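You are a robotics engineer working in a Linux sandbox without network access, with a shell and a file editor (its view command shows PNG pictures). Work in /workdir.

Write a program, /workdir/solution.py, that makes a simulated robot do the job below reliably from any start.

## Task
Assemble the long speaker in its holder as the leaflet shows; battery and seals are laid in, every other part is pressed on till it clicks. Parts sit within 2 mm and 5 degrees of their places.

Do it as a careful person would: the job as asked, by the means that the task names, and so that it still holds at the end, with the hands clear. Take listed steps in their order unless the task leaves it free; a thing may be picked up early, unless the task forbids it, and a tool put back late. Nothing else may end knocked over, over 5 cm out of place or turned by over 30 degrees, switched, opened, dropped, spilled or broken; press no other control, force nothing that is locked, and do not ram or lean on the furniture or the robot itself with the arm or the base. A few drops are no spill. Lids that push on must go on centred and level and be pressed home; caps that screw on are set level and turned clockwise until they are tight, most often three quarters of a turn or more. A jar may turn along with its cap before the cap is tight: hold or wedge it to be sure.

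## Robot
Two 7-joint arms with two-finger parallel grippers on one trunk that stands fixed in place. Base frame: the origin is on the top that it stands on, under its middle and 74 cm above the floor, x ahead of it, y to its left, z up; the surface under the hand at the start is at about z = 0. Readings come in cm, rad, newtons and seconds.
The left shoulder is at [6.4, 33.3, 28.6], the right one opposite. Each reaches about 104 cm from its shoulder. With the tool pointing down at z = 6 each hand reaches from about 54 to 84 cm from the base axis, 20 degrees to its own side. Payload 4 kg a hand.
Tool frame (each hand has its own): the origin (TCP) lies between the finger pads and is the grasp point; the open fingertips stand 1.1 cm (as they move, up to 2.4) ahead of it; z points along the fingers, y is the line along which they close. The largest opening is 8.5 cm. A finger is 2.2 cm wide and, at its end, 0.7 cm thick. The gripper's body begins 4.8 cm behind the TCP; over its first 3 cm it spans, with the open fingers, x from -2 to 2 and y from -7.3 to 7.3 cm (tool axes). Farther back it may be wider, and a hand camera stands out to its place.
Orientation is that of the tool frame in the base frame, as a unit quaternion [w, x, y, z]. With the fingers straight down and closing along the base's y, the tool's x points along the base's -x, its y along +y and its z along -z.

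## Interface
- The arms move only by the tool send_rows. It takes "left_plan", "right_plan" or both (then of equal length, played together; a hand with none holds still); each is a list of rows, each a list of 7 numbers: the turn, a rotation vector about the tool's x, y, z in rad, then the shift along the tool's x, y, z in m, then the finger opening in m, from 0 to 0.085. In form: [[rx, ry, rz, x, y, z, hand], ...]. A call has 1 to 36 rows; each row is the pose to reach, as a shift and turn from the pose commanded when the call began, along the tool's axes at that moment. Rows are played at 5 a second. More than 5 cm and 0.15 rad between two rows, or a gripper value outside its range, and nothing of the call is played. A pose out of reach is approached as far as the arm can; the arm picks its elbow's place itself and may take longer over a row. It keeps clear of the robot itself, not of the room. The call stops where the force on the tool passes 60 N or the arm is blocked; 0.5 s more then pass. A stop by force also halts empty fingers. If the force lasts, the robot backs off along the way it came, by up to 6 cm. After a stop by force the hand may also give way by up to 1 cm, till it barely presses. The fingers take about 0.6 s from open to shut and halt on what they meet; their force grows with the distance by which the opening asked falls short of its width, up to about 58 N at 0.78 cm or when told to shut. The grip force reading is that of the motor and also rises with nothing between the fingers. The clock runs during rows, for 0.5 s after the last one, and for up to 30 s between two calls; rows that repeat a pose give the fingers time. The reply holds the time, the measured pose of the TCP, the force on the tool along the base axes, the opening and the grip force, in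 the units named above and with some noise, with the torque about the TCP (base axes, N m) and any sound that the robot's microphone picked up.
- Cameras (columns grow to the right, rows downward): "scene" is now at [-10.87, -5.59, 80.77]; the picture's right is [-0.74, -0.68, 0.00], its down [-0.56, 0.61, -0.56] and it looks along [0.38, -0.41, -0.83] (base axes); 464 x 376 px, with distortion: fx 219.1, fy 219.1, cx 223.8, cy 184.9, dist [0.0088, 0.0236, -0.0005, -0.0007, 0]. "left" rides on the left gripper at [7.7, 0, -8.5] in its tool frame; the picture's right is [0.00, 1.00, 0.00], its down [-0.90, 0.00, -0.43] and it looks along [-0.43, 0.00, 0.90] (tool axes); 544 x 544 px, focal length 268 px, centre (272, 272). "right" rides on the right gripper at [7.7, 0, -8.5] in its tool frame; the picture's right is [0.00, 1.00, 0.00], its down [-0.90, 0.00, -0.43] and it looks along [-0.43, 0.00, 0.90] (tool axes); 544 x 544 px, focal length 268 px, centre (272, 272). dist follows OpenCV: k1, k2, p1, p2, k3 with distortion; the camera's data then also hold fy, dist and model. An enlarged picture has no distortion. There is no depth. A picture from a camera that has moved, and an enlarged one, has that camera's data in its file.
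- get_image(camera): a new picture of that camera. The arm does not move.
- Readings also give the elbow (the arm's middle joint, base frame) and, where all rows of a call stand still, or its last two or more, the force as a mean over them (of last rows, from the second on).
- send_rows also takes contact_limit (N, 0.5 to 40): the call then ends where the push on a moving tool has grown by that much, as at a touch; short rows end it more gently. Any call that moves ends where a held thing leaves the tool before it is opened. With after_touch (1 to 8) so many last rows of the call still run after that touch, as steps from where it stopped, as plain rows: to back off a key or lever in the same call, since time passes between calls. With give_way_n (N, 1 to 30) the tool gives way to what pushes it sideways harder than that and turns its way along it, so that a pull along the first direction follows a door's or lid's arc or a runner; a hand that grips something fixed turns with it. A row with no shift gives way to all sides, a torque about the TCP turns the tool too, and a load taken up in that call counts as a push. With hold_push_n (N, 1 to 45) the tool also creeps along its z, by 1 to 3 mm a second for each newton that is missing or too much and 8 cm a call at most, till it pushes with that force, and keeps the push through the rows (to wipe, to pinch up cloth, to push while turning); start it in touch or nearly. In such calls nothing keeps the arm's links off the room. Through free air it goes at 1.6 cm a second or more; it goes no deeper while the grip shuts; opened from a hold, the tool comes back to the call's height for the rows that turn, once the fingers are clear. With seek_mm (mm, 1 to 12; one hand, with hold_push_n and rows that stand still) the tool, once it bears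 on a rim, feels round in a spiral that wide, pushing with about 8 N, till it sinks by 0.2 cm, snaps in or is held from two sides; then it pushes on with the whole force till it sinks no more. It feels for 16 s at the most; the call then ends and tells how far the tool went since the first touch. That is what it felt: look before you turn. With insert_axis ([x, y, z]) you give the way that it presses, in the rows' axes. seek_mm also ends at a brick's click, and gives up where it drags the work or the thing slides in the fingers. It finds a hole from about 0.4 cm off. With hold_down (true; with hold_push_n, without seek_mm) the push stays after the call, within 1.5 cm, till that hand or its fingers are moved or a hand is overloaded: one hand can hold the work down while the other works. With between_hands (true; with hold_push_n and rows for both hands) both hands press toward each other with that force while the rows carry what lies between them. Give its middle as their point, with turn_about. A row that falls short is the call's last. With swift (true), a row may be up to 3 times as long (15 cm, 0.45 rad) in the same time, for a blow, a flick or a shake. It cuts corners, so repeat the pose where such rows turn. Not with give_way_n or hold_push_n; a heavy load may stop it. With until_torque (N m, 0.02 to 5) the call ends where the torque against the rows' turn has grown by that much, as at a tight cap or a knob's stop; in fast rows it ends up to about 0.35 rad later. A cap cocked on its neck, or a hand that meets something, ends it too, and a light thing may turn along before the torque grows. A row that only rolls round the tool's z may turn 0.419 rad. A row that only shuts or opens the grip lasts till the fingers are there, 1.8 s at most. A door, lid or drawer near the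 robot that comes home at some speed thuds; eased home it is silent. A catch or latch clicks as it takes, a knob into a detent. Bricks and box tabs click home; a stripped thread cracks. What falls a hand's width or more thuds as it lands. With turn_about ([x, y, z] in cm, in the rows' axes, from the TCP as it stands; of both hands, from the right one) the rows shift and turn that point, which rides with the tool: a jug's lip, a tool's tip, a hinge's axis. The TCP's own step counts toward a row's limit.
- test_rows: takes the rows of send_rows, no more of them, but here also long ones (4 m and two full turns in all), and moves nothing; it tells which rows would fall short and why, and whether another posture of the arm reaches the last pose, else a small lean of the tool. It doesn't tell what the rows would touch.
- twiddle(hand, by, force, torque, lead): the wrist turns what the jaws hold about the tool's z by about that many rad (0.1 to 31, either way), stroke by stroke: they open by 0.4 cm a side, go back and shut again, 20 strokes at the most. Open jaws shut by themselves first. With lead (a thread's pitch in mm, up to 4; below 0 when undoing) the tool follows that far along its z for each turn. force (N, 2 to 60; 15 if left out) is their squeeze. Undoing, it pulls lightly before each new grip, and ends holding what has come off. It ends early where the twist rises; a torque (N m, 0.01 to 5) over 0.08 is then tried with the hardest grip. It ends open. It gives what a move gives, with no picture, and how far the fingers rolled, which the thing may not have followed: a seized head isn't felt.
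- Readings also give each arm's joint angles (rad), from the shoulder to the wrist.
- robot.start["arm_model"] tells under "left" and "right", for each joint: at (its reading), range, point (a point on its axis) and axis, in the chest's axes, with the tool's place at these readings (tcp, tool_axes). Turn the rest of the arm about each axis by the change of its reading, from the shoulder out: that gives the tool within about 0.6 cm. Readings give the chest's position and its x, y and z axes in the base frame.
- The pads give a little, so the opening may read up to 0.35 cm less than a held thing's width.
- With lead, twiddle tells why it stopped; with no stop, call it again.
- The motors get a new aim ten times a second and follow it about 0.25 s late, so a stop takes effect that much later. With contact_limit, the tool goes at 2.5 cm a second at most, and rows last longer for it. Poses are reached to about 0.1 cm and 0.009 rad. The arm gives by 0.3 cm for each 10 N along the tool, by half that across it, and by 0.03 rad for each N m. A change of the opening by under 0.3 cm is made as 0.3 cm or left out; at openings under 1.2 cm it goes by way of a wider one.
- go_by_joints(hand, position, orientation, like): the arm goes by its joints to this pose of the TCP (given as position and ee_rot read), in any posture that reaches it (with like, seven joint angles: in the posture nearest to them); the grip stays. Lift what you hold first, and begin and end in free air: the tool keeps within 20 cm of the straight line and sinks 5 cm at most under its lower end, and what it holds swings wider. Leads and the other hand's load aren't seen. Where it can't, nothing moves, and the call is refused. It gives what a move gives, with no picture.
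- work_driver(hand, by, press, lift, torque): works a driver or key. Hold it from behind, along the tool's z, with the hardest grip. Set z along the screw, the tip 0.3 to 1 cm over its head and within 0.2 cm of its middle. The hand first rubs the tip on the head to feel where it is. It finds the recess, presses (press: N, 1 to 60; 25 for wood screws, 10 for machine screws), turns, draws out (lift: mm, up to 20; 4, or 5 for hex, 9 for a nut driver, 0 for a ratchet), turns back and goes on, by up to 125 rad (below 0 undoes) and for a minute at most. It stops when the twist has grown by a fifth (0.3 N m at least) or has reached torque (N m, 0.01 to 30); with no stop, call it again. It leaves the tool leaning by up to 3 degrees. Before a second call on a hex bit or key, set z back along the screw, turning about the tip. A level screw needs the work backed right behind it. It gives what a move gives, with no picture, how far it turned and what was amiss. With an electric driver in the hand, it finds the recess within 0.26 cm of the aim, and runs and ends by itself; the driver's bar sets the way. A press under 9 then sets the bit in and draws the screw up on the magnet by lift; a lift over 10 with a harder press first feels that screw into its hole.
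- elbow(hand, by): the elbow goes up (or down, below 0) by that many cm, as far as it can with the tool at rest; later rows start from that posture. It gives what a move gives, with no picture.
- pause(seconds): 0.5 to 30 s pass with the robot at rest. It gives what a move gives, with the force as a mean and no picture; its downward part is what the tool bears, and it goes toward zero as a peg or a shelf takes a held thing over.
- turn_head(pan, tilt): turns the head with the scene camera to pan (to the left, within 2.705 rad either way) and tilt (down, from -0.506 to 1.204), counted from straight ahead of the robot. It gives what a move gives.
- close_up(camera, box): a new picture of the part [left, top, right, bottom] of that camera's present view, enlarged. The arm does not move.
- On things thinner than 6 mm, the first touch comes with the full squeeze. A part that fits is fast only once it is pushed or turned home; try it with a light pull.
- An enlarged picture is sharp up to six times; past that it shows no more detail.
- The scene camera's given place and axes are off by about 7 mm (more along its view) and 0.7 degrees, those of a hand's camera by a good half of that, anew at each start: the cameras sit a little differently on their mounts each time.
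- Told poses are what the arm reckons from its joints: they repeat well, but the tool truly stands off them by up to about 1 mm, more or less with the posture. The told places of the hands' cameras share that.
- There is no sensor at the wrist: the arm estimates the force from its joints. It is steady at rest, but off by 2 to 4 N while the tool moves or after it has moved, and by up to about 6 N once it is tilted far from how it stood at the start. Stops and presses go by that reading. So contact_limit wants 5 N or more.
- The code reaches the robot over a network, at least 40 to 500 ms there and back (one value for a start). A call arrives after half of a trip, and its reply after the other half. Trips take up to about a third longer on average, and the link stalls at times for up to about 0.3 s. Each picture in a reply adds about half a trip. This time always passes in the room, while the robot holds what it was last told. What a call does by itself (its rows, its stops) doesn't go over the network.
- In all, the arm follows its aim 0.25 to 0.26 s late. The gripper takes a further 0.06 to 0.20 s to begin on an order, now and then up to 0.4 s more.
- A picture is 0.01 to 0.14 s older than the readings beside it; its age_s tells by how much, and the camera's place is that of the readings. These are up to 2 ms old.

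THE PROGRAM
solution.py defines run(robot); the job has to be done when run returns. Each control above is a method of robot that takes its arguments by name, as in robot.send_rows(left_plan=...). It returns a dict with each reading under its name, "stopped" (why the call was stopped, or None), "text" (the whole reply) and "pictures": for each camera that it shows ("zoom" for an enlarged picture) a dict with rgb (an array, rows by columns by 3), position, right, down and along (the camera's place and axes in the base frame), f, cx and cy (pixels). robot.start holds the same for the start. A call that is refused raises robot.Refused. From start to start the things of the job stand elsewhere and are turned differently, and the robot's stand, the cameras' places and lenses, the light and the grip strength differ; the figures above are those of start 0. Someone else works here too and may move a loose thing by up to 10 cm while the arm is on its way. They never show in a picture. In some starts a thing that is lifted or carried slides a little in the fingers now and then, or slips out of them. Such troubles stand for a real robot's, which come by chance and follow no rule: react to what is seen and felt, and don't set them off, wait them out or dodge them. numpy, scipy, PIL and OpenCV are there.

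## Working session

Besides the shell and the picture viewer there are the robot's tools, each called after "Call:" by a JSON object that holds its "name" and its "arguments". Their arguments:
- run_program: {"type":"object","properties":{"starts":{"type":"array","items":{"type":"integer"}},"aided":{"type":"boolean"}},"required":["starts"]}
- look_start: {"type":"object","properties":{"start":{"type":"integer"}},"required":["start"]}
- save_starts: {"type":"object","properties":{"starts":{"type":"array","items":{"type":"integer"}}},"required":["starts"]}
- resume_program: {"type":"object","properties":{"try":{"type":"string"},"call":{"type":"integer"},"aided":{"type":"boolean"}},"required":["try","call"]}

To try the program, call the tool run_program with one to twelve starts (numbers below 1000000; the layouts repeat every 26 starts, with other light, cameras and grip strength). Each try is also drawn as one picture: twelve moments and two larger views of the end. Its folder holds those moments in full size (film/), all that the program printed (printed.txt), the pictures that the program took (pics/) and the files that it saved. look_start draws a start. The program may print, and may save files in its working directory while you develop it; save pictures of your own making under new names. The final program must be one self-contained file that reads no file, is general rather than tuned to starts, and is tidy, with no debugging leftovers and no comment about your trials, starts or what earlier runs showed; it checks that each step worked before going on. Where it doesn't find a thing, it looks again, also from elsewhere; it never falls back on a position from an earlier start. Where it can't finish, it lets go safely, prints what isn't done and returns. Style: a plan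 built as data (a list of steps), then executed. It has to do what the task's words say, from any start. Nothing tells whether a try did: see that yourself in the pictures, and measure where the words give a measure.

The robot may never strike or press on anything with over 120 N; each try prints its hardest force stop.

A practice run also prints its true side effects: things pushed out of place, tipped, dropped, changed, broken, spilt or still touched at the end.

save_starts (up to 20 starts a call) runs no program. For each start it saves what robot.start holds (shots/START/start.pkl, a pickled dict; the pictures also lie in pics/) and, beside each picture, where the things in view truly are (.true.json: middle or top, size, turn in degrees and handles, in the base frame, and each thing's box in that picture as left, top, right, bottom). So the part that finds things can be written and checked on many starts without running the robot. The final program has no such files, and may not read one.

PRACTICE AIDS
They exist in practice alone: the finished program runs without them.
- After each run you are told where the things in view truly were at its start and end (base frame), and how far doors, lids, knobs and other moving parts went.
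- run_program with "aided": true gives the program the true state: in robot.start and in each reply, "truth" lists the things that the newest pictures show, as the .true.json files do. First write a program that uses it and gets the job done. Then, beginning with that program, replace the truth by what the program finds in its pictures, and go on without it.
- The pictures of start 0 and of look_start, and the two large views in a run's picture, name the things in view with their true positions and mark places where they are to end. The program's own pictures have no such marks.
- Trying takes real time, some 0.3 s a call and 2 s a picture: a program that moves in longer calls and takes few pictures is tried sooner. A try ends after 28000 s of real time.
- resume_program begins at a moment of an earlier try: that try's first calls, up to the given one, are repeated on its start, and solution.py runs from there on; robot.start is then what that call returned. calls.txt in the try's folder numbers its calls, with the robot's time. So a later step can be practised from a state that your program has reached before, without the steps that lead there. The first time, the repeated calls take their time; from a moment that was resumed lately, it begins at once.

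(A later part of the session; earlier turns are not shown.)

Call:
{"name": "run_program", "arguments": {"starts": [1002,1003,1004,1005,1006,1007,1008,1009,1010,1011,1012,1013], "aided": true}}

```text
start 1002: the program ran to its end; ended at 2413 s after 529 calls; force stops 0; side effects: none; picture: runs/054_start1002/film.png
truly, at the start (base frame, cm): battery pack middle [47.9, -35.3, 0.8], turned -130.0 degrees; orange seal middle [47.2, -75.6, 0.2], turned -100.0 degrees; orange seal middle [9.0, -66.9, 0.2], turned -8.0 degrees; white battery clip middle [20.7, -48.9, 0.7], turned 151.0 degrees; circuit board middle [17.8, -34.4, 2.2], turned -61.0 degrees; red wireless module middle [35.4, -17.4, 0.5], turned 107.0 degrees; black baffle middle [39.4, -33.8, 0.9], turned -82.0 degrees; bar driver middle [23.0, -55.4, 1.3], turned -101.0 degrees; bar driver middle [30.8, -74.3, 1.3], turned -137.0 degrees; silver bass disc middle [47.5, -50.0, 0.8], turned -55.0 degrees; ribbed volume knob middle [13.4, -46.8, 0.8], turned 170.0 degrees; orange power button middle [34.6, -80.3, 0.6], turned -168.0 degrees; long grille middle [35.7, -61.6, 0.8], turned -72.0 degrees; header card middle [36.5, -8.8, 7.4], turned -180.0 degrees; short divider middle [43.6, 0.8, 2.1], turned -180.0 degrees; long divider middle [36.5, -5.6, 2.1], turned -180.0 degrees
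truly, at the end (base frame, cm): battery pack middle [29.0, -35.1, 2.0], turned -90.0 degrees; orange seal middle [9.0, -66.9, 0.2], turned -8.0 degrees; white battery clip middle [29.0, -36.4, 2.6], turned -93.0 degrees; circuit board middle [29.0, -44.8, 4.0], turned -90.0 degrees; red wireless module middle [29.0, -42.1, 2.5], turned -90.0 degrees; black baffle middle [36.6, -37.0, 1.3], turned -87.0 degrees; bar driver middle [23.0, -55.4, 1.3], turned -101.0 degrees; silver bass disc middle [47.5, -50.0, 0.8], turned -55.0 degrees; ribbed volume knob middle [13.4, -46.8, 0.8], turned 170.0 degrees; long grille middle [35.7, -61.6, 0.8], turned -72.0 degrees; long grey shell middle [29.0, -40.0, 2.8], turned -90.0 degrees; header card middle [36.5, -8.8, 7.4], turned -180.0 degrees; leaflet middle [62.6, -41.7, 13.3], turned -92.0 degrees; long divider middle [36.5, -5.6, 2.1], turned -180.0 degrees; price card middle [30.0, -2.4, 2.4], turned -180.0 degrees; short divider middle [29.4, 0.8, 2.1], turned -180.0 degrees
SET 4 {'battery': (2.7, 0.1), 'battery clip': (3.7, -0.8), 'board': (1.0, -0.7), 'module': (0.1, 2.5), 'baffle': (-0.3, 2.5)}
battery: it is not between the fingers
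battery clip: it is not between the fingers
battery clip: it is no longer where it was
board: it is not between the fingers
module: it is not between the fingers
baffle: it is not between the fingers
baffle: no hand can take it from where it lies
baffle: no hand can take it from where it lies
lost
real 3669 calls 529

start 1003: the program ran to its end; ended at 1566 s after 608 calls; force stops 0; side effects: none; picture: runs/054_start1003/film.png
truly, at the start (base frame, cm): battery pack middle [17.5, -35.9, 0.8], turned -149.0 degrees; orange seal middle [32.2, -54.2, 0.2], turned 3.0 degrees; orange seal middle [19.2, -77.0, 0.2], turned 149.0 degrees; white battery clip middle [48.9, -50.1, 0.7], turned -46.0 degrees; circuit board middle [38.4, -21.2, 2.2], turned 32.0 degrees; red wireless module middle [20.4, -24.0, 0.5], turned 132.0 degrees; black baffle middle [40.4, -37.2, 0.9], turned 69.0 degrees; bar driver middle [12.1, -47.5, 1.3], turned 170.0 degrees; bar driver middle [19.5, -49.0, 1.3], turned -126.0 degrees; silver bass disc middle [48.3, -74.2, 0.8], turned 176.0 degrees; ribbed volume knob middle [39.1, -51.4, 0.8], turned 45.0 degrees; orange power button middle [46.8, -56.7, 0.6], turned 151.0 degrees; long grille middle [32.3, -64.1, 0.8], turned 153.0 degrees; header card middle [36.5, -8.8, 7.4], turned -180.0 degrees; short divider middle [43.6, 0.8, 2.1], turned -180.0 degrees; small red speaker middle [44.5, 10.0, 3.4], turned -86.0 degrees
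truly, at the end (base frame, cm): battery pack middle [17.5, -35.9, 0.8], turned -149.0 degrees; orange seal middle [29.0, -33.3, 5.5], turned 119.0 degrees; orange seal middle [29.0, -42.8, 5.5], turned -165.0 degrees; circuit board middle [29.0, -44.8, 4.0], turned -90.0 degrees; red wireless module middle [20.4, -24.0, 0.5], turned 132.0 degrees; black baffle middle [29.0, -40.0, 5.1], turned -90.0 degrees; bar driver middle [29.0, -42.8, 5.2], turned 170.0 degrees; bar driver middle [29.0, -33.4, 5.2], turned -101.0 degrees; silver bass disc middle [29.0, -38.1, 5.6], turned -143.0 degrees; ribbed volume knob middle [30.1, -47.6, 6.2], turned -91.0 degrees; orange power button middle [27.5, -47.6, 6.0], turned -141.0 degrees; long grille middle [32.3, -64.1, 0.8], turned 153.0 degrees; long grey shell middle [29.0, -40.0, 2.8], turned -90.0 degrees; leaflet middle [62.9, -40.0, 13.3], turned -90.0 degrees; header card middle [36.5, -8.8, 7.4], turned -180.0 degrees; long divider middle [36.5, -5.6, 2.1], turned -180.0 degrees
SET 3 {'first seal': (4.0, -0.6), 'first driver': (-1.0, 0.7), 'bass disc': (1.5, -2.4), 'button': (-3.1, 0.2), 'knob': (1.0, 0.0)}
first seal: it is not between the fingers
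first driver: it is not between the fingers
bass disc: it is not between the fingers
button: it is not between the fingers
button: it is not between the fingers
knob: it is not between the fingers
all drops recovered
real 2947 calls 608

start 1004: the program ran to its end; ended at 2108 s after 600 calls; force stops 0; side effects: none; picture: runs/054_start1004/film.png
truly, at the start (base frame, cm): battery pack middle [4.3, 21.7, 0.8], turned -176.0 degrees; orange seal middle [23.1, -17.0, 0.2], turned 167.0 degrees; orange seal middle [18.6, -31.1, 0.2], turned 177.0 degrees; white battery clip middle [18.9, 26.0, 0.7], turned -34.0 degrees; circuit board middle [7.9, 9.9, 2.2], turned -152.0 degrees; red wireless module middle [10.5, 21.9, 0.5], turned -153.0 degrees; black baffle middle [28.0, 23.6, 0.9], turned -80.0 degrees; bar driver middle [-4.6, -10.5, 1.3], turned 38.0 degrees; bar driver middle [4.1, -14.9, 1.3], turned 136.0 degrees; silver bass disc middle [12.9, -10.5, 0.8], turned -4.0 degrees; ribbed volume knob middle [37.1, -22.2, 0.8], turned 103.0 degrees; orange power button middle [31.9, 8.0, 0.6], turned 32.0 degrees; long grille middle [31.4, -3.9, 0.8], turned -118.0 degrees; leaflet middle [51.9, 14.5, 13.3], turned -90.0 degrees; header card middle [26.5, 41.2, 7.4], turned -180.0 degrees; long grey shell middle [19.0, 10.0, 2.8], turned -90.0 degrees
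truly, at the end (base frame, cm): battery pack middle [4.3, 21.7, 0.8], turned -176.0 degrees; white battery clip middle [18.9, 26.0, 0.7], turned -34.0 degrees; red wireless module middle [10.5, 21.9, 0.5], turned -153.0 degrees; black baffle middle [19.0, 10.0, 5.1], turned -90.0 degrees; bar driver middle [19.0, 16.6, 5.2], turned 88.0 degrees; ribbed volume knob middle [20.2, 2.4, 6.2], turned 163.0 degrees; orange power button middle [17.6, 2.4, 6.0], turned -101.0 degrees; long grille middle [19.0, 11.9, 6.1], turned -90.0 degrees; long grey shell middle [19.0, 10.0, 2.8], turned -90.0 degrees; header card middle [26.5, 41.2, 7.4], turned -180.0 degrees; leaflet middle [51.9, 14.5, 13.3], turned -90.0 degrees; long divider middle [26.5, 44.4, 2.1], turned -180.0 degrees; price card middle [20.0, 47.6, 2.4], turned -180.0 degrees; short divider middle [19.4, 50.8, 2.1], turned -180.0 degrees; blue display tray middle [20.2, 67.0, 2.1], turned -90.0 degrees; small red speaker middle [34.5, 60.0, 3.4], turned -86.0 degrees
SET 5 {'first seal': (0.0, 0.0), 'second seal': (-1.9, -1.6), 'first driver': (0.3, -0.3), 'button': (2.2, 1.6), 'grille': (-0.0, 0.0)}
first seal: it is not between the fingers
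second seal: it is not between the fingers
first driver: it is not between the fingers
button: it is not between the fingers
grille: it is not between the fingers
all drops recovered
real 3224 calls 600

start 1005: the program ran to its end; ended at 1071 s after 331 calls; force stops 0; side effects: none; picture: runs/054_start1005/film.png
truly, at the start (base frame, cm): battery pack middle [16.3, -33.5, 0.8], turned -164.0 degrees; orange seal middle [24.0, -81.8, 0.2], turned 72.0 degrees; orange seal middle [17.3, -71.1, 0.2], turned -143.0 degrees; white battery clip middle [35.0, -35.7, 0.7], turned -166.0 degrees; circuit board middle [12.4, -22.8, 2.2], turned -41.0 degrees; red wireless module middle [34.5, -17.6, 0.5], turned 53.0 degrees; black baffle middle [40.6, -33.3, 0.9], turned -88.0 degrees; bar driver middle [32.2, -81.4, 1.3], turned 0.0 degrees; bar driver middle [14.5, -42.7, 1.3], turned 19.0 degrees; silver bass disc middle [46.5, -49.3, 0.8], turned -64.0 degrees; ribbed volume knob middle [15.0, -61.6, 0.8], turned -134.0 degrees; orange power button middle [41.7, -74.0, 0.6], turned 49.0 degrees; long grille middle [34.4, -62.4, 0.8], turned -89.0 degrees; header card middle [36.5, -8.8, 7.4], turned -180.0 degrees; short divider middle [43.6, 0.8, 2.1], turned -180.0 degrees; long divider middle [36.5, -5.6, 2.1], turned -180.0 degrees
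truly, at the end (base frame, cm): battery pack middle [29.0, -34.9, 2.0], turned 91.0 degrees; orange seal middle [24.0, -81.8, 0.2], turned 72.0 degrees; orange seal middle [17.3, -71.1, 0.2], turned -143.0 degrees; white battery clip middle [27.9, -38.2, 2.6], turned 74.0 degrees; circuit board middle [12.4, -22.8, 2.2], turned -41.0 degrees; red wireless module middle [34.5, -17.6, 0.5], turned 53.0 degrees; black baffle middle [40.6, -33.3, 0.9], turned -88.0 degrees; bar driver middle [14.5, -42.7, 1.3], turned 19.0 degrees; silver bass disc middle [46.5, -49.3, 0.8], turned -64.0 degrees; ribbed volume knob middle [15.0, -61.6, 0.8], turned -134.0 degrees; orange power button middle [41.7, -74.0, 0.6], turned 49.0 degrees; long grille middle [34.4, -62.4, 0.8], turned -89.0 degrees; long grey shell middle [29.0, -39.9, 2.8], turned -90.0 degrees
SET 2 {'battery': (-1.4, -1.0), 'battery clip': (3.4, 1.7), 'board': (0.0, 0.0), 'module': (1.9, 1.6), 'baffle': (-2.6, 2.1)}
battery: it is not between the fingers
battery: it is not between the fingers
battery clip: it is not between the fingers
battery clip: it is not between the fingers
battery clip: no hand can take it from where it lies
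battery clip: it is not between the fingers
battery clip: it is not between the fingers
battery clip: it is not between the fingers
battery clip: it is not between the fingers
battery clip: it is not between the fingers
battery clip: it is not between the fingers
battery clip: it is not between the fingers
Stopped: the battery clip could not be put in
Not done: battery clip, board, module, baffle, first seal, second seal, first driver, second driver, bass disc, button, knob, grille.
real 2119 calls 331

start 1006: the program ran to its end; ended at 1226 s after 412 calls; force stops 0; side effects: none; picture: runs/054_start1006/film.png
truly, at the start (base frame, cm): battery pack middle [16.2, -19.1, 0.8], turned -67.0 degrees; orange seal middle [17.5, -35.3, 0.2], turned -40.0 degrees; orange seal middle [27.6, -58.0, 0.2], turned -48.0 degrees; white battery clip middle [23.2, -23.7, 0.7], turned -118.0 degrees; circuit board middle [43.1, -27.6, 2.2], turned -151.0 degrees; red wireless module middle [43.6, -19.3, 0.5], turned 55.0 degrees; black baffle middle [48.2, -45.7, 0.9], turned 92.0 degrees; bar driver middle [32.7, -23.7, 1.3], turned 177.0 degrees; bar driver middle [15.0, -66.2, 1.3], turned 102.0 degrees; silver bass disc middle [41.5, -38.4, 0.8], turned -79.0 degrees; ribbed volume knob middle [48.2, -66.9, 0.8], turned 160.0 degrees; long grille middle [38.8, -56.1, 0.8], turned -88.0 degrees; header card middle [36.5, -8.8, 7.4], turned -180.0 degrees; leaflet middle [63.2, -39.7, 13.3], turned -91.0 degrees; long divider middle [36.5, -5.6, 2.1], turned -180.0 degrees; price card middle [30.0, -2.4, 2.4], turned -180.0 degrees
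truly, at the end (base frame, cm): battery pack middle [29.0, -35.0, 2.0], turned -90.0 degrees; orange seal middle [17.5, -35.3, 0.2], turned -40.0 degrees; orange seal middle [27.6, -58.0, 0.2], turned -48.0 degrees; white battery clip middle [29.0, -36.4, 2.6], turned 90.0 degrees; circuit board middle [29.0, -44.8, 4.0], turned -90.0 degrees; red wireless module middle [27.4, -45.3, 2.5], turned 98.0 degrees; black baffle middle [48.2, -45.7, 0.9], turned 92.0 degrees; bar driver middle [32.7, -23.7, 1.3], turned 177.0 degrees; bar driver middle [15.0, -66.2, 1.3], turned 102.0 degrees; silver bass disc middle [41.5, -38.4, 0.8], turned -79.0 degrees; long grille middle [38.8, -56.1, 0.8], turned -88.0 degrees; long grey shell middle [29.0, -40.0, 2.8], turned -90.0 degrees; leaflet middle [63.2, -39.7, 13.3], turned -91.0 degrees; header card middle [36.5, -8.8, 7.4], turned -180.0 degrees; long divider middle [36.5, -5.6, 2.1], turned -180.0 degrees; price card middle [30.0, -2.4, 2.4], turned -180.0 degrees
SET 0 {'battery': (-2.6, -1.7), 'battery clip': (-1.7, 1.1), 'board': (-0.8, 2.6), 'module': (2.5, -0.8), 'baffle': (2.9, -1.7)}
battery: it is no longer where it was
battery: it is not between the fingers
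battery clip: it is not between the fingers
board: it is not between the fingers
module: it is not between the fingers
module: no hand can take it from where it lies
module: the right hand did not arrive: stopped in row 2 (right hand): the force on the tool changed by as much as was asked; the commanded pose now lies on the row's line, as far along as the tool got
module: no hand can take it from where it lies
lost
real 2516 calls 412

start 1007: the program did not end by itself; ended at 329 s after 121 calls; force stops 0; side effects: bar board is still touched; picture: runs/054_start1007/film.png
truly, at the start (base frame, cm): battery pack middle [0.4, -11.6, 0.8], turned 147.0 degrees; orange seal middle [38.2, -41.7, 0.2], turned -158.0 degrees; orange seal middle [8.3, -21.9, 0.2], turned 59.0 degrees; white battery clip middle [26.8, 1.6, 0.7], turned -142.0 degrees; circuit board middle [12.3, -4.1, 2.2], turned 177.0 degrees; red wireless module middle [9.4, -13.1, 0.5], turned -137.0 degrees; black baffle middle [33.0, -16.4, 0.9], turned 64.0 degrees; bar driver middle [37.1, -59.8, 1.3], turned 55.0 degrees; bar driver middle [15.6, -38.8, 1.3], turned 166.0 degrees; silver bass disc middle [23.3, -43.7, 0.8], turned -9.0 degrees; orange power button middle [38.3, -47.2, 0.6], turned 61.0 degrees; long grille middle [30.8, -37.5, 0.8], turned -90.0 degrees; leaflet middle [52.9, -20.0, 13.3], turned -90.0 degrees; header card middle [26.5, 11.2, 7.4], turned -180.0 degrees; long divider middle [26.5, 14.4, 2.1], turned -180.0 degrees; short divider middle [33.6, 20.8, 2.1], turned -180.0 degrees
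truly, at the end (base frame, cm): battery pack middle [0.4, -11.6, 0.8], turned 147.0 degrees; orange seal middle [38.2, -41.7, 0.2], turned -158.0 degrees; orange seal middle [8.3, -21.9, 0.2], turned 59.0 degrees; white battery clip middle [26.8, 1.6, 0.7], turned -142.0 degrees; circuit board middle [19.0, -24.5, 4.6], turned -90.0 degrees; red wireless module middle [9.4, -13.1, 0.5], turned -137.0 degrees; black baffle middle [33.0, -16.4, 0.9], turned 64.0 degrees; bar driver middle [37.1, -59.8, 1.3], turned 55.0 degrees; bar driver middle [15.6, -38.8, 1.3], turned 166.0 degrees; silver bass disc middle [23.3, -43.7, 0.8], turned -9.0 degrees; ribbed volume knob middle [5.0, -42.6, 0.8], turned -122.0 degrees; orange power button middle [38.3, -47.2, 0.6], turned 61.0 degrees; long grille middle [30.8, -37.5, 0.8], turned -90.0 degrees; long grey shell middle [19.0, -20.0, 2.8], turned -90.0 degrees; leaflet middle [52.9, -20.0, 13.3], turned -90.0 degrees; header card middle [26.5, 11.2, 7.4], turned -180.0 degrees
SET 1 {'first driver': (2.3, 0.2), 'second driver': (-0.0, 0.0), 'bass disc': (-1.2, -0.6), 'knob': (-0.4, -0.9), 'grille': (0.0, -1.6)}
board: it is not between the fingers
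board: it is not between the fingers

start 1008: the program ran to its end; ended at 1972 s after 317 calls; force stops 0; side effects: none; picture: runs/054_start1008/film.png
truly, at the start (base frame, cm): battery pack middle [25.7, -20.7, 0.8], turned 84.0 degrees; orange seal middle [17.7, -77.9, 0.2], turned -83.0 degrees; orange seal middle [17.0, -52.0, 0.2], turned 117.0 degrees; white battery clip middle [26.3, -29.1, 0.7], turned 48.0 degrees; circuit board middle [15.5, -21.9, 2.2], turned -137.0 degrees; red wireless module middle [32.8, -18.3, 0.5], turned 175.0 degrees; black baffle middle [39.7, -26.3, 0.9], turned 165.0 degrees; bar driver middle [43.5, -67.7, 1.3], turned -101.0 degrees; bar driver middle [43.2, -35.2, 1.3], turned 180.0 degrees; silver bass disc middle [21.2, -66.0, 0.8], turned 175.0 degrees; ribbed volume knob middle [31.8, -61.5, 0.8], turned 68.0 degrees; orange power button middle [56.1, -63.8, 0.6], turned -123.0 degrees; long grille middle [45.5, -51.6, 0.8], turned -91.0 degrees; header card middle [36.5, -13.8, 7.4], turned -180.0 degrees; long grey shell middle [29.0, -45.0, 2.8], turned -90.0 degrees; short divider middle [43.6, -4.2, 2.1], turned -180.0 degrees
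truly, at the end (base frame, cm): battery pack middle [29.1, -40.0, 2.0], turned 90.0 degrees; white battery clip middle [27.2, -39.4, 2.7], turned 90.0 degrees; circuit board middle [15.5, -21.9, 2.2], turned -137.0 degrees; red wireless module middle [32.8, -18.3, 0.5], turned 175.0 degrees; black baffle middle [39.7, -26.3, 0.9], turned 165.0 degrees; bar driver middle [43.5, -67.7, 1.3], turned -101.0 degrees; bar driver middle [43.2, -35.2, 1.3], turned 180.0 degrees; long grille middle [45.5, -51.6, 0.8], turned -91.0 degrees; long grey shell middle [29.0, -45.0, 2.8], turned -90.0 degrees
SET 8 {'battery': (-2.7, 1.5), 'battery clip': (-1.1, -0.1), 'board': (0.7, 1.6), 'module': (1.4, 0.8), 'baffle': (1.3, -0.9)}
battery: it is not between the fingers
battery clip: it is not between the fingers
battery clip: it is no longer where it was
battery clip: it is no longer where it was
lost
real 3305 calls 317

start 1009: the program ran to its end; ended at 1255 s after 494 calls; force stops 0; side effects: none; picture: runs/054_start1009/film.png
truly, at the start (base frame, cm): battery pack middle [18.8, 30.6, 0.8], turned 143.0 degrees; orange seal middle [21.9, -9.6, 0.2], turned -11.0 degrees; orange seal middle [12.2, -14.3, 0.2], turned 107.0 degrees; white battery clip middle [36.9, 0.8, 0.7], turned 82.0 degrees; circuit board middle [28.8, 31.4, 2.2], turned -52.0 degrees; red wireless module middle [8.7, 26.3, 0.5], turned 16.0 degrees; black baffle middle [28.4, 14.9, 0.9], turned -87.0 degrees; bar driver middle [6.5, 13.4, 1.3], turned 98.0 degrees; bar driver middle [39.9, -30.9, 1.3], turned 178.0 degrees; silver bass disc middle [41.1, -20.8, 0.8], turned 168.0 degrees; ribbed volume knob middle [27.9, -2.6, 0.8], turned 130.0 degrees; long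 grille middle [21.2, -26.5, 0.8], turned -14.0 degrees; leaflet middle [50.4, 15.4, 13.3], turned -88.0 degrees; header card middle [26.5, 41.2, 7.4], turned -180.0 degrees; long divider middle [26.5, 44.4, 2.1], turned -180.0 degrees; short divider middle [33.6, 50.8, 2.1], turned -180.0 degrees
truly, at the end (base frame, cm): battery pack middle [18.8, 30.6, 0.8], turned 143.0 degrees; white battery clip middle [36.9, 0.8, 0.7], turned 82.0 degrees; circuit board middle [19.0, 5.2, 4.0], turned -90.0 degrees; red wireless module middle [8.7, 26.3, 0.5], turned 16.0 degrees; black baffle middle [19.0, 10.0, 5.1], turned -90.0 degrees; ribbed volume knob middle [20.1, 2.4, 6.2], turned 128.0 degrees; orange power button middle [17.5, 2.4, 6.0], turned 72.0 degrees; long grille middle [19.0, 11.9, 6.2], turned -90.0 degrees; short divider middle [19.4, 50.8, 2.1], turned -180.0 degrees; header card middle [26.5, 41.2, 7.4], turned -180.0 degrees; blue display tray middle [20.2, 67.0, 2.1], turned -90.0 degrees; long divider middle [26.5, 44.4, 2.1], turned -180.0 degrees; small red speaker middle [34.5, 60.0, 3.4], turned -86.0 degrees; short divider middle [33.6, 50.8, 2.1], turned -180.0 degrees; small blue speaker middle [34.5, 70.5, 3.4], turned -87.0 degrees
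SET 7 {'first seal': (-0.0, -0.0), 'second driver': (0.0, 0.0), 'bass disc': (1.9, -1.5), 'button': (0.0, -0.0), 'grille': (0.0, 0.0)}
first seal: it is not between the fingers
first driver: there is no way for the left hand
second driver: it is not between the fingers
bass disc: it is not between the fingers
button: it is not between the fingers
grille: it is not between the fingers
grille: the shell is not to be seen
grille: the shell is not to be seen
grille: the shell is not to be seen
grille: the shell is not to be seen
grille: the shell is not to be seen
grille: the shell is not to be seen
grille: the shell is not to be seen
grille: the shell is not to be seen
grille: the shell is not to be seen
Stopped: the grille could not be put in
Not done: bass disc, button, knob, grille.
real 2175 calls 494

start 1010: the program ran to its end; ended at 2157 s after 628 calls; force stops 0; side effects: none; picture: runs/054_start1010/film.png
truly, at the start (base frame, cm): battery pack middle [25.5, -18.5, 0.8], turned -25.0 degrees; orange seal middle [16.3, -44.2, 0.2], turned 47.0 degrees; orange seal middle [25.7, -58.2, 0.2], turned 106.0 degrees; white battery clip middle [44.1, -24.3, 0.7], turned 118.0 degrees; circuit board middle [38.1, -12.8, 2.2], turned 168.0 degrees; red wireless module middle [42.0, -42.0, 0.5], turned 92.0 degrees; black baffle middle [35.0, -29.0, 0.9], turned -96.0 degrees; bar driver middle [23.4, -73.1, 1.3], turned 86.0 degrees; bar driver middle [16.3, -36.5, 1.3], turned -120.0 degrees; silver bass disc middle [11.2, -57.0, 0.8], turned -17.0 degrees; ribbed volume knob middle [41.3, -70.6, 0.8], turned -55.0 degrees; orange power button middle [33.5, -70.6, 0.6], turned -3.0 degrees; long grille middle [36.1, -49.3, 0.8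], turned -85.0 degrees; header card middle [31.5, -3.8, 7.4], turned -180.0 degrees; long divider middle [31.5, -0.6, 2.1], turned -180.0 degrees; short divider middle [38.6, 5.8, 2.1], turned -180.0 degrees
truly, at the end (base frame, cm): battery pack middle [25.5, -18.5, 0.8], turned -25.0 degrees; white battery clip middle [44.1, -24.3, 0.7], turned 118.0 degrees; circuit board middle [24.0, -39.8, 4.0], turned -90.0 degrees; red wireless module middle [42.0, -42.0, 0.5], turned 92.0 degrees; black baffle middle [24.0, -35.0, 5.1], turned -90.0 degrees; ribbed volume knob middle [25.1, -42.6, 6.2], turned 128.0 degrees; orange power button middle [22.5, -42.6, 6.0], turned -53.0 degrees; long grille middle [24.0, -33.2, 6.2], turned -90.0 degrees; long grey shell middle [24.0, -35.0, 2.8], turned -90.0 degrees
SET 11 {'first seal': (1.6, 0.7), 'second driver': (1.1, 0.3), 'button': (2.8, 0.9), 'knob': (0.0, 0.0), 'grille': (0.0, -0.0)}
first seal: it is not between the fingers
second driver: it is not between the fingers
button: it is not between the fingers
knob: it is not between the fingers
grille: it is not between the fingers
grille: the shell is not to be seen
grille: the shell is not to be seen
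grille: the shell is not to be seen
grille: the shell is not to be seen
grille: the shell is not to be seen
grille: the shell is not to be seen
grille: the shell is not to be seen
grille: the shell is not to be seen
grille: the shell is not to be seen
Stopped: the grille could not be put in
Not done: bass disc, button, knob, grille.
real 2954 calls 628

start 1011: the program ran to its end; ended at 596 s after 228 calls; force stops 0; side effects: none; picture: runs/054_start1011/film.png
truly, at the start (base frame, cm): battery pack middle [17.4, -26.4, 0.8], turned 97.0 degrees; orange seal middle [31.6, -57.0, 0.2], turned -167.0 degrees; orange seal middle [12.1, -49.9, 0.2], turned -135.0 degrees; white battery clip middle [16.1, -58.2, 0.7], turned 179.0 degrees; circuit board middle [27.1, -24.8, 2.2], turned -5.0 degrees; black baffle middle [36.0, -37.1, 0.9], turned -91.0 degrees; bar driver middle [16.0, -68.5, 1.3], turned 122.0 degrees; bar driver middle [29.0, -68.3, 1.3], turned -39.0 degrees; silver bass disc middle [4.7, -56.1, 0.8], turned 47.0 degrees; ribbed volume knob middle [9.3, -64.2, 0.8], turned 60.0 degrees; orange power button middle [42.9, -43.4, 0.6], turned 161.0 degrees; long grille middle [39.7, -56.6, 0.8], turned -84.0 degrees; leaflet middle [57.9, 17.0, 13.3], turned -90.0 degrees; short divider middle [38.6, 0.8, 2.1], turned -180.0 degrees; header card middle [31.5, -8.8, 7.4], turned -180.0 degrees; small red speaker middle [39.5, 10.0, 3.4], turned -86.0 degrees
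truly, at the end (base frame, cm): battery pack middle [24.0, -35.1, 2.0], turned 90.0 degrees; orange seal middle [31.6, -57.0, 0.2], turned -167.0 degrees; orange seal middle [12.1, -49.9, 0.2], turned -135.0 degrees; white battery clip middle [16.1, -58.2, 0.7], turned 179.0 degrees; circuit board middle [27.1, -24.8, 2.2], turned -5.0 degrees; red wireless module middle [13.1, -36.9, 0.5], turned 80.0 degrees; black baffle middle [36.0, -37.1, 0.9], turned -91.0 degrees; bar driver middle [16.0, -68.5, 1.3], turned 122.0 degrees; bar driver middle [29.0, -68.3, 1.3], turned -39.0 degrees; silver bass disc middle [4.7, -56.1, 0.8], turned 47.0 degrees; ribbed volume knob middle [9.3, -64.2, 0.8], turned 60.0 degrees; orange power button middle [42.9, -43.4, 0.6], turned 161.0 degrees; long grille middle [39.7, -56.6, 0.8], turned -84.0 degrees; long grey shell middle [24.0, -40.0, 2.8], turned -90.0 degrees; header card middle [31.5, -8.8, 7.4], turned -180.0 degrees; leaflet middle [55.7, -32.5, 13.3], turned -89.0 degrees
SET 10 {'battery': (-3.1, 0.7), 'battery clip': (-3.2, -1.6), 'board': (-1.1, 2.6), 'module': (-0.2, -2.4), 'baffle': (-0.1, -1.2)}
battery: it is not between the fingers
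battery: it lies askew
battery: no hand can take it from where it lies
battery: no hand can take it from where it lies
lost
real 1151 calls 228

start 1012: the program ran to its end; ended at 2146 s after 593 calls; force stops 0; side effects: none; picture: runs/054_start1012/film.png
truly, at the start (base frame, cm): battery pack middle [1.5, -50.0, 0.8], turned 97.0 degrees; orange seal middle [12.1, -79.6, 0.2], turned -66.0 degrees; orange seal middle [37.8, -84.9, 0.2], turned 18.0 degrees; white battery clip middle [7.4, -21.5, 0.7], turned -173.0 degrees; circuit board middle [36.1, -27.0, 2.2], turned -17.0 degrees; black baffle middle [29.4, -42.2, 0.9], turned -89.0 degrees; bar driver middle [40.6, -77.1, 1.3], turned 175.0 degrees; bar driver middle [11.5, -64.6, 1.3], turned 132.0 degrees; silver bass disc middle [39.5, -60.8, 0.8], turned 95.0 degrees; ribbed volume knob middle [46.2, -80.1, 0.8], turned -113.0 degrees; orange power button middle [12.9, -73.7, 0.6], turned -95.0 degrees; long grille middle [31.7, -70.7, 0.8], turned -80.0 degrees; leaflet middle [52.9, 7.0, 13.3], turned -90.0 degrees; small red speaker middle [34.5, 0.0, 3.4], turned -86.0 degrees; short divider middle [33.6, -9.2, 2.1], turned -180.0 degrees; small blue speaker middle [34.5, 10.5, 3.4], turned -87.0 degrees
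truly, at the end (base frame, cm): battery pack middle [1.5, -50.0, 0.8], turned 97.0 degrees; orange seal middle [19.0, -52.9, 5.5], turned -178.0 degrees; white battery clip middle [7.4, -21.5, 0.7], turned -173.0 degrees; circuit board middle [19.0, -54.8, 4.0], turned -90.0 degrees; red wireless module middle [14.2, -34.5, 0.5], turned -107.0 degrees; black baffle middle [19.0, -50.0, 5.1], turned -90.0 degrees; bar driver middle [13.1, -31.7, 1.6], turned -147.0 degrees; bar driver middle [19.0, -43.4, 5.2], turned -95.0 degrees; silver bass disc middle [39.5, -60.8, 0.8], turned 95.0 degrees; orange power button middle [12.9, -73.7, 0.6], turned -95.0 degrees; long grille middle [31.0, -54.1, 0.8], turned 90.0 degrees; header card middle [26.5, -18.8, 7.4], turned -180.0 degrees; long grey shell middle [19.0, -50.0, 2.8], turned -90.0 degrees; long divider middle [26.5, -15.6, 2.1], turned -180.0 degrees; price card middle [20.0, -12.4, 2.4], turned -180.0 degrees; short divider middle [19.4, -9.2, 2.1], turned -180.0 degrees
SET 9 {'first seal': (-1.3, 0.6), 'second seal': (0.9, 0.9), 'first driver': (-3.0, 2.0), 'second driver': (-1.0, 1.2), 'bass disc': (-1.2, 1.7)}
first seal: it is not between the fingers
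first seal: it is not between the fingers
second seal: it is not between the fingers
first driver: it is not between the fingers
first driver: it is no longer where it was
first driver: it is no longer where it was
second driver: it is not to be found
second driver: it is no longer where it was
lost
real 4239 calls 593

start 1013: the program ran to its end; ended at 1464 s after 412 calls; force stops 1, the hardest at 60 N; side effects: none; picture: runs/054_start1013/film.png
truly, at the start (base frame, cm): battery pack middle [21.9, -19.3, 0.8], turned 97.0 degrees; orange seal middle [27.0, -59.9, 0.2], turned 151.0 degrees; orange seal middle [16.8, -37.4, 0.2], turned -64.0 degrees; white battery clip middle [18.9, -27.3, 0.7], turned -104.0 degrees; circuit board middle [38.9, -19.0, 2.2], turned 60.0 degrees; red wireless module middle [16.7, -11.7, 0.5], turned 156.0 degrees; black baffle middle [43.6, -38.6, 0.9], turned -118.0 degrees; bar driver middle [47.5, -59.4, 1.3], turned 2.0 degrees; bar driver middle [7.0, -56.4, 1.3], turned 152.0 degrees; silver bass disc middle [37.6, -69.0, 0.8], turned -7.0 degrees; ribbed volume knob middle [31.8, -83.2, 0.8], turned -112.0 degrees; long grille middle [40.8, -57.5, 0.8], turned -90.0 degrees; header card middle [36.5, -8.8, 7.4], turned -180.0 degrees; short divider middle [43.6, 0.8, 2.1], turned -180.0 degrees; leaflet middle [62.7, -38.0, 13.3], turned -90.0 degrees; small red speaker middle [44.5, 10.0, 3.4], turned -86.0 degrees
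truly, at the end (base frame, cm): battery pack middle [28.9, -34.9, 2.0], turned 90.0 degrees; orange seal middle [27.0, -59.9, 0.2], turned 151.0 degrees; orange seal middle [16.8, -37.4, 0.2], turned -64.0 degrees; white battery clip middle [29.0, -36.4, 2.6], turned 90.0 degrees; circuit board middle [29.0, -44.8, 4.0], turned -90.0 degrees; red wireless module middle [28.2, -39.2, 2.0], turned 176.0 degrees; black baffle middle [43.6, -38.6, 0.9], turned -118.0 degrees; bar driver middle [47.5, -59.4, 1.3], turned 2.0 degrees; bar driver middle [7.0, -56.4, 1.3], turned 152.0 degrees; silver bass disc middle [37.6, -69.0, 0.8], turned -7.0 degrees; orange power button middle [21.4, -48.2, 0.6], turned -138.0 degrees; long grille middle [40.8, -57.5, 0.8], turned -90.0 degrees; long grey shell middle [29.0, -40.0, 2.8], turned -90.0 degrees; leaflet middle [62.7, -38.0, 13.3], turned -90.0 degrees; header card middle [36.5, -8.8, 7.4], turned -180.0 degrees; long divider middle [36.5, -5.6, 2.1], turned -180.0 degrees
SET 6 {'battery': (0.3, -0.2), 'battery clip': (0.0, -0.0), 'board': (-0.0, 0.0), 'module': (2.2, 0.5), 'baffle': (1.5, 0.1)}
battery: it is not between the fingers
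battery: no hand can take it from where it lies
battery clip: it is not between the fingers
board: it is not between the fingers
module: it is not between the fingers
module: no hand can take it from where it lies
module: no hand can take it from where it lies
module: the fingers meet something
module: the fingers meet something
module: it is not between the fingers
lost
real 3076 calls 412
```

```bash
cd /workdir; ls runs/054_start1007 | tail -8; tail -5 runs/054_start1007/printed.txt; tail -4 runs/054_start1007/calls.txt | cut -c1-300; grep -v "^\[[0-9]*\]    [lr] " runs/054_start1007/log.txt | tail -32 | cut -c1-190; tail -5 runs/054_start1007/log.txt | cut -c1-200
```

```text
calls.txt
film
film.png
log.txt
pics
printed.txt
solution.py
state_27.pkl
SET 1 {'first driver': (2.3, 0.2), 'second driver': (-0.0, 0.0), 'bass disc': (-1.2, -0.6), 'knob': (-0.4, -0.9), 'grille': (0.0, -1.6)}
board: it is not between the fingers
board: it is not between the fingers
118 322.2 s send_rows
119 324.2 s send_rows
120 326.4 s send_rows
121 328.4 s send_rows
[70] RECOG 029_recognise_board match 0.77 at [12.04 -4.32  0.  ] 178
[70] IDENT 030_identify_board match 0.77 at [12.04 -4.32  2.18] up [-0.  0.  1.] tilt 0 34s
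[70]       truth [([12.2, -4.2, 2.2], 178.0, 0)]
[70] INSTALL board
[70] choose took 6.0
[70] INSPECT board [12.  -4.3  2.2] tilt 0 right lean 0 w 1.6 low 0.96 gcost 0.0 cost 8.7 close [-0.04 -1.    0.  ] -> spot [14.7  0.   0. ] tilt 0
[75]   seen board 0.73@12.1,-4.2,-0.0 0.31@10.4,-4.2,-0.0 0.28@8.0,-2.2,-0.0 0.27@7.9,-5.3,-0.0
[75] RECOG 031_recognise_board match 0.73 at [12.07 -4.25 -0.03] 178
[75] IDENT 032_identify_board match 0.73 at [12.08 -4.25  2.17] up [-0. -0.  1.] tilt 0 60s
[75]       truth [([12.2, -4.2, 2.2], 178.0, 0)]
[79] LAY_DOWN [14.7  0.   0. ] tilt 0
[80] TROUBLE it is not between the fingers
[80] RECOVER 
[86] FIND 033_align_shell match 0.71 [-0.107  0.143 -0.043  0.    -0.     0.   ] at [ 18.98 -19.97  -0.04] -90
[86] CHANGES 034_changes 7005
[87]   seen board 0.82@13.9,-1.6,-0.0 0.35@12.2,-5.3,-0.0 0.30@10.4,-2.9,0.0 0.28@12.2,-4.5,-0.0
[87] RECOG 035_recognise_board match 0.82 at [13.85 -1.57 -0.03] -171
[87] IDENT 036_identify_board match 0.82 at [13.86 -1.59  2.17] up [-0.  0.  1.] tilt 0 18s
[87]       truth [([13.9, -1.6, 2.2], -171.0, 0)]
[87]   seen board 0.35@12.3,-5.3,0.0 0.27@12.3,-4.5,0.0
[87] RECOG 037_recognise_board match 0.37 at [12.26 -5.16  0.01] 90
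[87] IDENT 038_identify_board match 0.37 at [12.26 -5.14  2.18] up [ 0. -0.  1.] tilt 0 16s
[87]       truth [([13.9, -1.6, 2.2], -171.0, 0)]
[87] INSTALL board
[87] choose took 2.3
[87] INSPECT board [13.9 -1.6  2.2] tilt 0 left lean 15 w 1.6 low 0.96 gcost 0.0 cost 8.8 close [-0.16  0.99 -0.  ]
[102] FIT  sight_held match 0.58 [-0.001 -0.032 -0.007 -0.002  0.002  0.002]
[102] FIND 039_sight_held_board match 0.58 [-0.003 -0.034 -0.009 -0.002  0.005  0.003] at [13.85 -1.56 -0.01] -171
[107] FIT  sight_held match 0.59 [ 0.063 -0.05   0.027  0.001 -0.006 -0.007]
[107] FIND 040_sight_held_board match 0.63 [ 0.073 -0.081  0.053 -0.003 -0.007 -0.001] at [ 18.89 -24.9    5.84] -90
[108] FIND 041_sight_shell_shell match 0.64 [-0.288 -0.076 -0.054 -0.     0.     0.003] at [ 18.9  -19.68  -0.05] -90
[108] LOWER [ 18.89 -24.42   5.32]
[116]    l lower lower [ 18.79 -24.46   5.9 ] F [ 1. -0.  3.] w 1.6 g 17.6 t 318.2 j3 0.39  
[117]    l lower lower [ 18.99 -24.47   5.88] F [-0. -1.  5.] w 1.6 g 17.4 t 320.2 j3 0.38  
[118]    l lower lower [ 18.77 -24.34   5.86] F [-1. -2.  3.] w 1.6 g 17.8 t 322.2 j3 0.38  
[119]    l lower lower [ 18.95 -24.27   5.87] F [ 0. -1.  5.] w 1.6 g 17.6 t 324.2 j3 0.38  
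[120]    l lower lower [ 18.88 -24.24   5.85] F [1. 1. 4.] w 1.6 g 17.7 t 326.4 j3 0.38  
```

```bash
cd /workdir; free -m; nproc; cat /sys/fs/cgroup/memory.max /sys/fs/cgroup/memory.events /sys/fs/cgroup/memory.peak 2>/dev/null; dmesg 2>/dev/null | tail -5; df -h /workdir /tmp | cat; du -sh runs; ls -la --time-style=full-iso runs/054_start1007/log.txt runs/054_start1007/001* runs/054_start1007/film.png; sed -n 1,200p runs/054_start1007/log.txt | tail -16 | cut -c1-150
```

```text
               total        used        free      shared  buff/cache   available
Mem:            3984         371        3396          13         463        3613
Swap:              0           0           0
2
Filesystem      Size  Used Avail Use% Mounted on
/dev/vda        252G  9.4G   72G  12% /
/dev/vda        252G  9.4G   72G  12% /
7.7G	runs
-rw-r--r-- 1 agent agent   32258 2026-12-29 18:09:29.336227717 +0000 runs/054_start1007/001_calibrate_fingers.jpg
-rw-r--r-- 1 agent agent  396415 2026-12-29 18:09:29.348241057 +0000 runs/054_start1007/001_calibrate_fingers.pkl
-rw-r--r-- 1 agent agent 1221479 1970-01-01 00:00:00.000000000 +0000 runs/054_start1007/film.png
-rw-r--r-- 1 agent agent   15113 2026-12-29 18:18:34.920250728 +0000 runs/054_start1007/log.txt
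[107] FIT  sight_held match 0.59 [ 0.063 -0.05   0.027  0.001 -0.006 -0.007]
[107] FIND 040_sight_held_board match 0.63 [ 0.073 -0.081  0.053 -0.003 -0.007 -0.001] at [ 18.89 -24.9    5.84] -90
[108] FIND 041_sight_shell_shell match 0.64 [-0.288 -0.076 -0.054 -0.     0.     0.003] at [ 18.9  -19.68  -0.05] -90
[108] LOWER [ 18.89 -24.42   5.32]
[109]    l follow lower [ 18.89 -24.41   9.37] F [ 1. -2. -0.] w 1.6 g 17.9 t 302.9 j3 0.42  
[110]    l follow lower [ 18.9  -24.44   7.47] F [-1. -3.  0.] w 1.6 g 17.5 t 304.5 j3 0.39  
[111]    l follow lower [ 18.89 -24.37   5.91] F [ 1. -2.  1.] w 1.6 g 17.8 t 308.2 j3 0.39  stopped in row 15 (left hand): TOUCH
[112]    l lower lower [ 18.93 -24.56   5.93] F [ 0. -1.  4.] w 1.6 g 17.5 t 310.2 j3 0.39  
[113]    l lower lower [ 18.9  -24.49   5.92] F [-1.  1.  4.] w 1.6 g 17.6 t 312.2 j3 0.39  
[114]    l lower lower [ 18.86 -24.39   5.89] F [ 0. -1.  6.] w 1.6 g 17.3 t 314.3 j3 0.39  
[115]    l lower lower [ 18.98 -24.37   5.9 ] F [1. 0. 6.] w 1.6 g 17.2 t 316.2 j3 0.39  
[116]    l lower lower [ 18.79 -24.46   5.9 ] F [ 1. -0.  3.] w 1.6 g 17.6 t 318.2 j3 0.39  
[117]    l lower lower [ 18.99 -24.47   5.88] F [-0. -1.  5.] w 1.6 g 17.4 t 320.2 j3 0.38  
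[118]    l lower lower [ 18.77 -24.34   5.86] F [-1. -2.  3.] w 1.6 g 17.8 t 322.2 j3 0.38  
[119]    l lower lower [ 18.95 -24.27   5.87] F [ 0. -1.  5.] w 1.6 g 17.6 t 324.2 j3 0.38  
[120]    l lower lower [ 18.88 -24.24   5.85] F [1. 1. 4.] w 1.6 g 17.7 t 326.4 j3 0.38  
```

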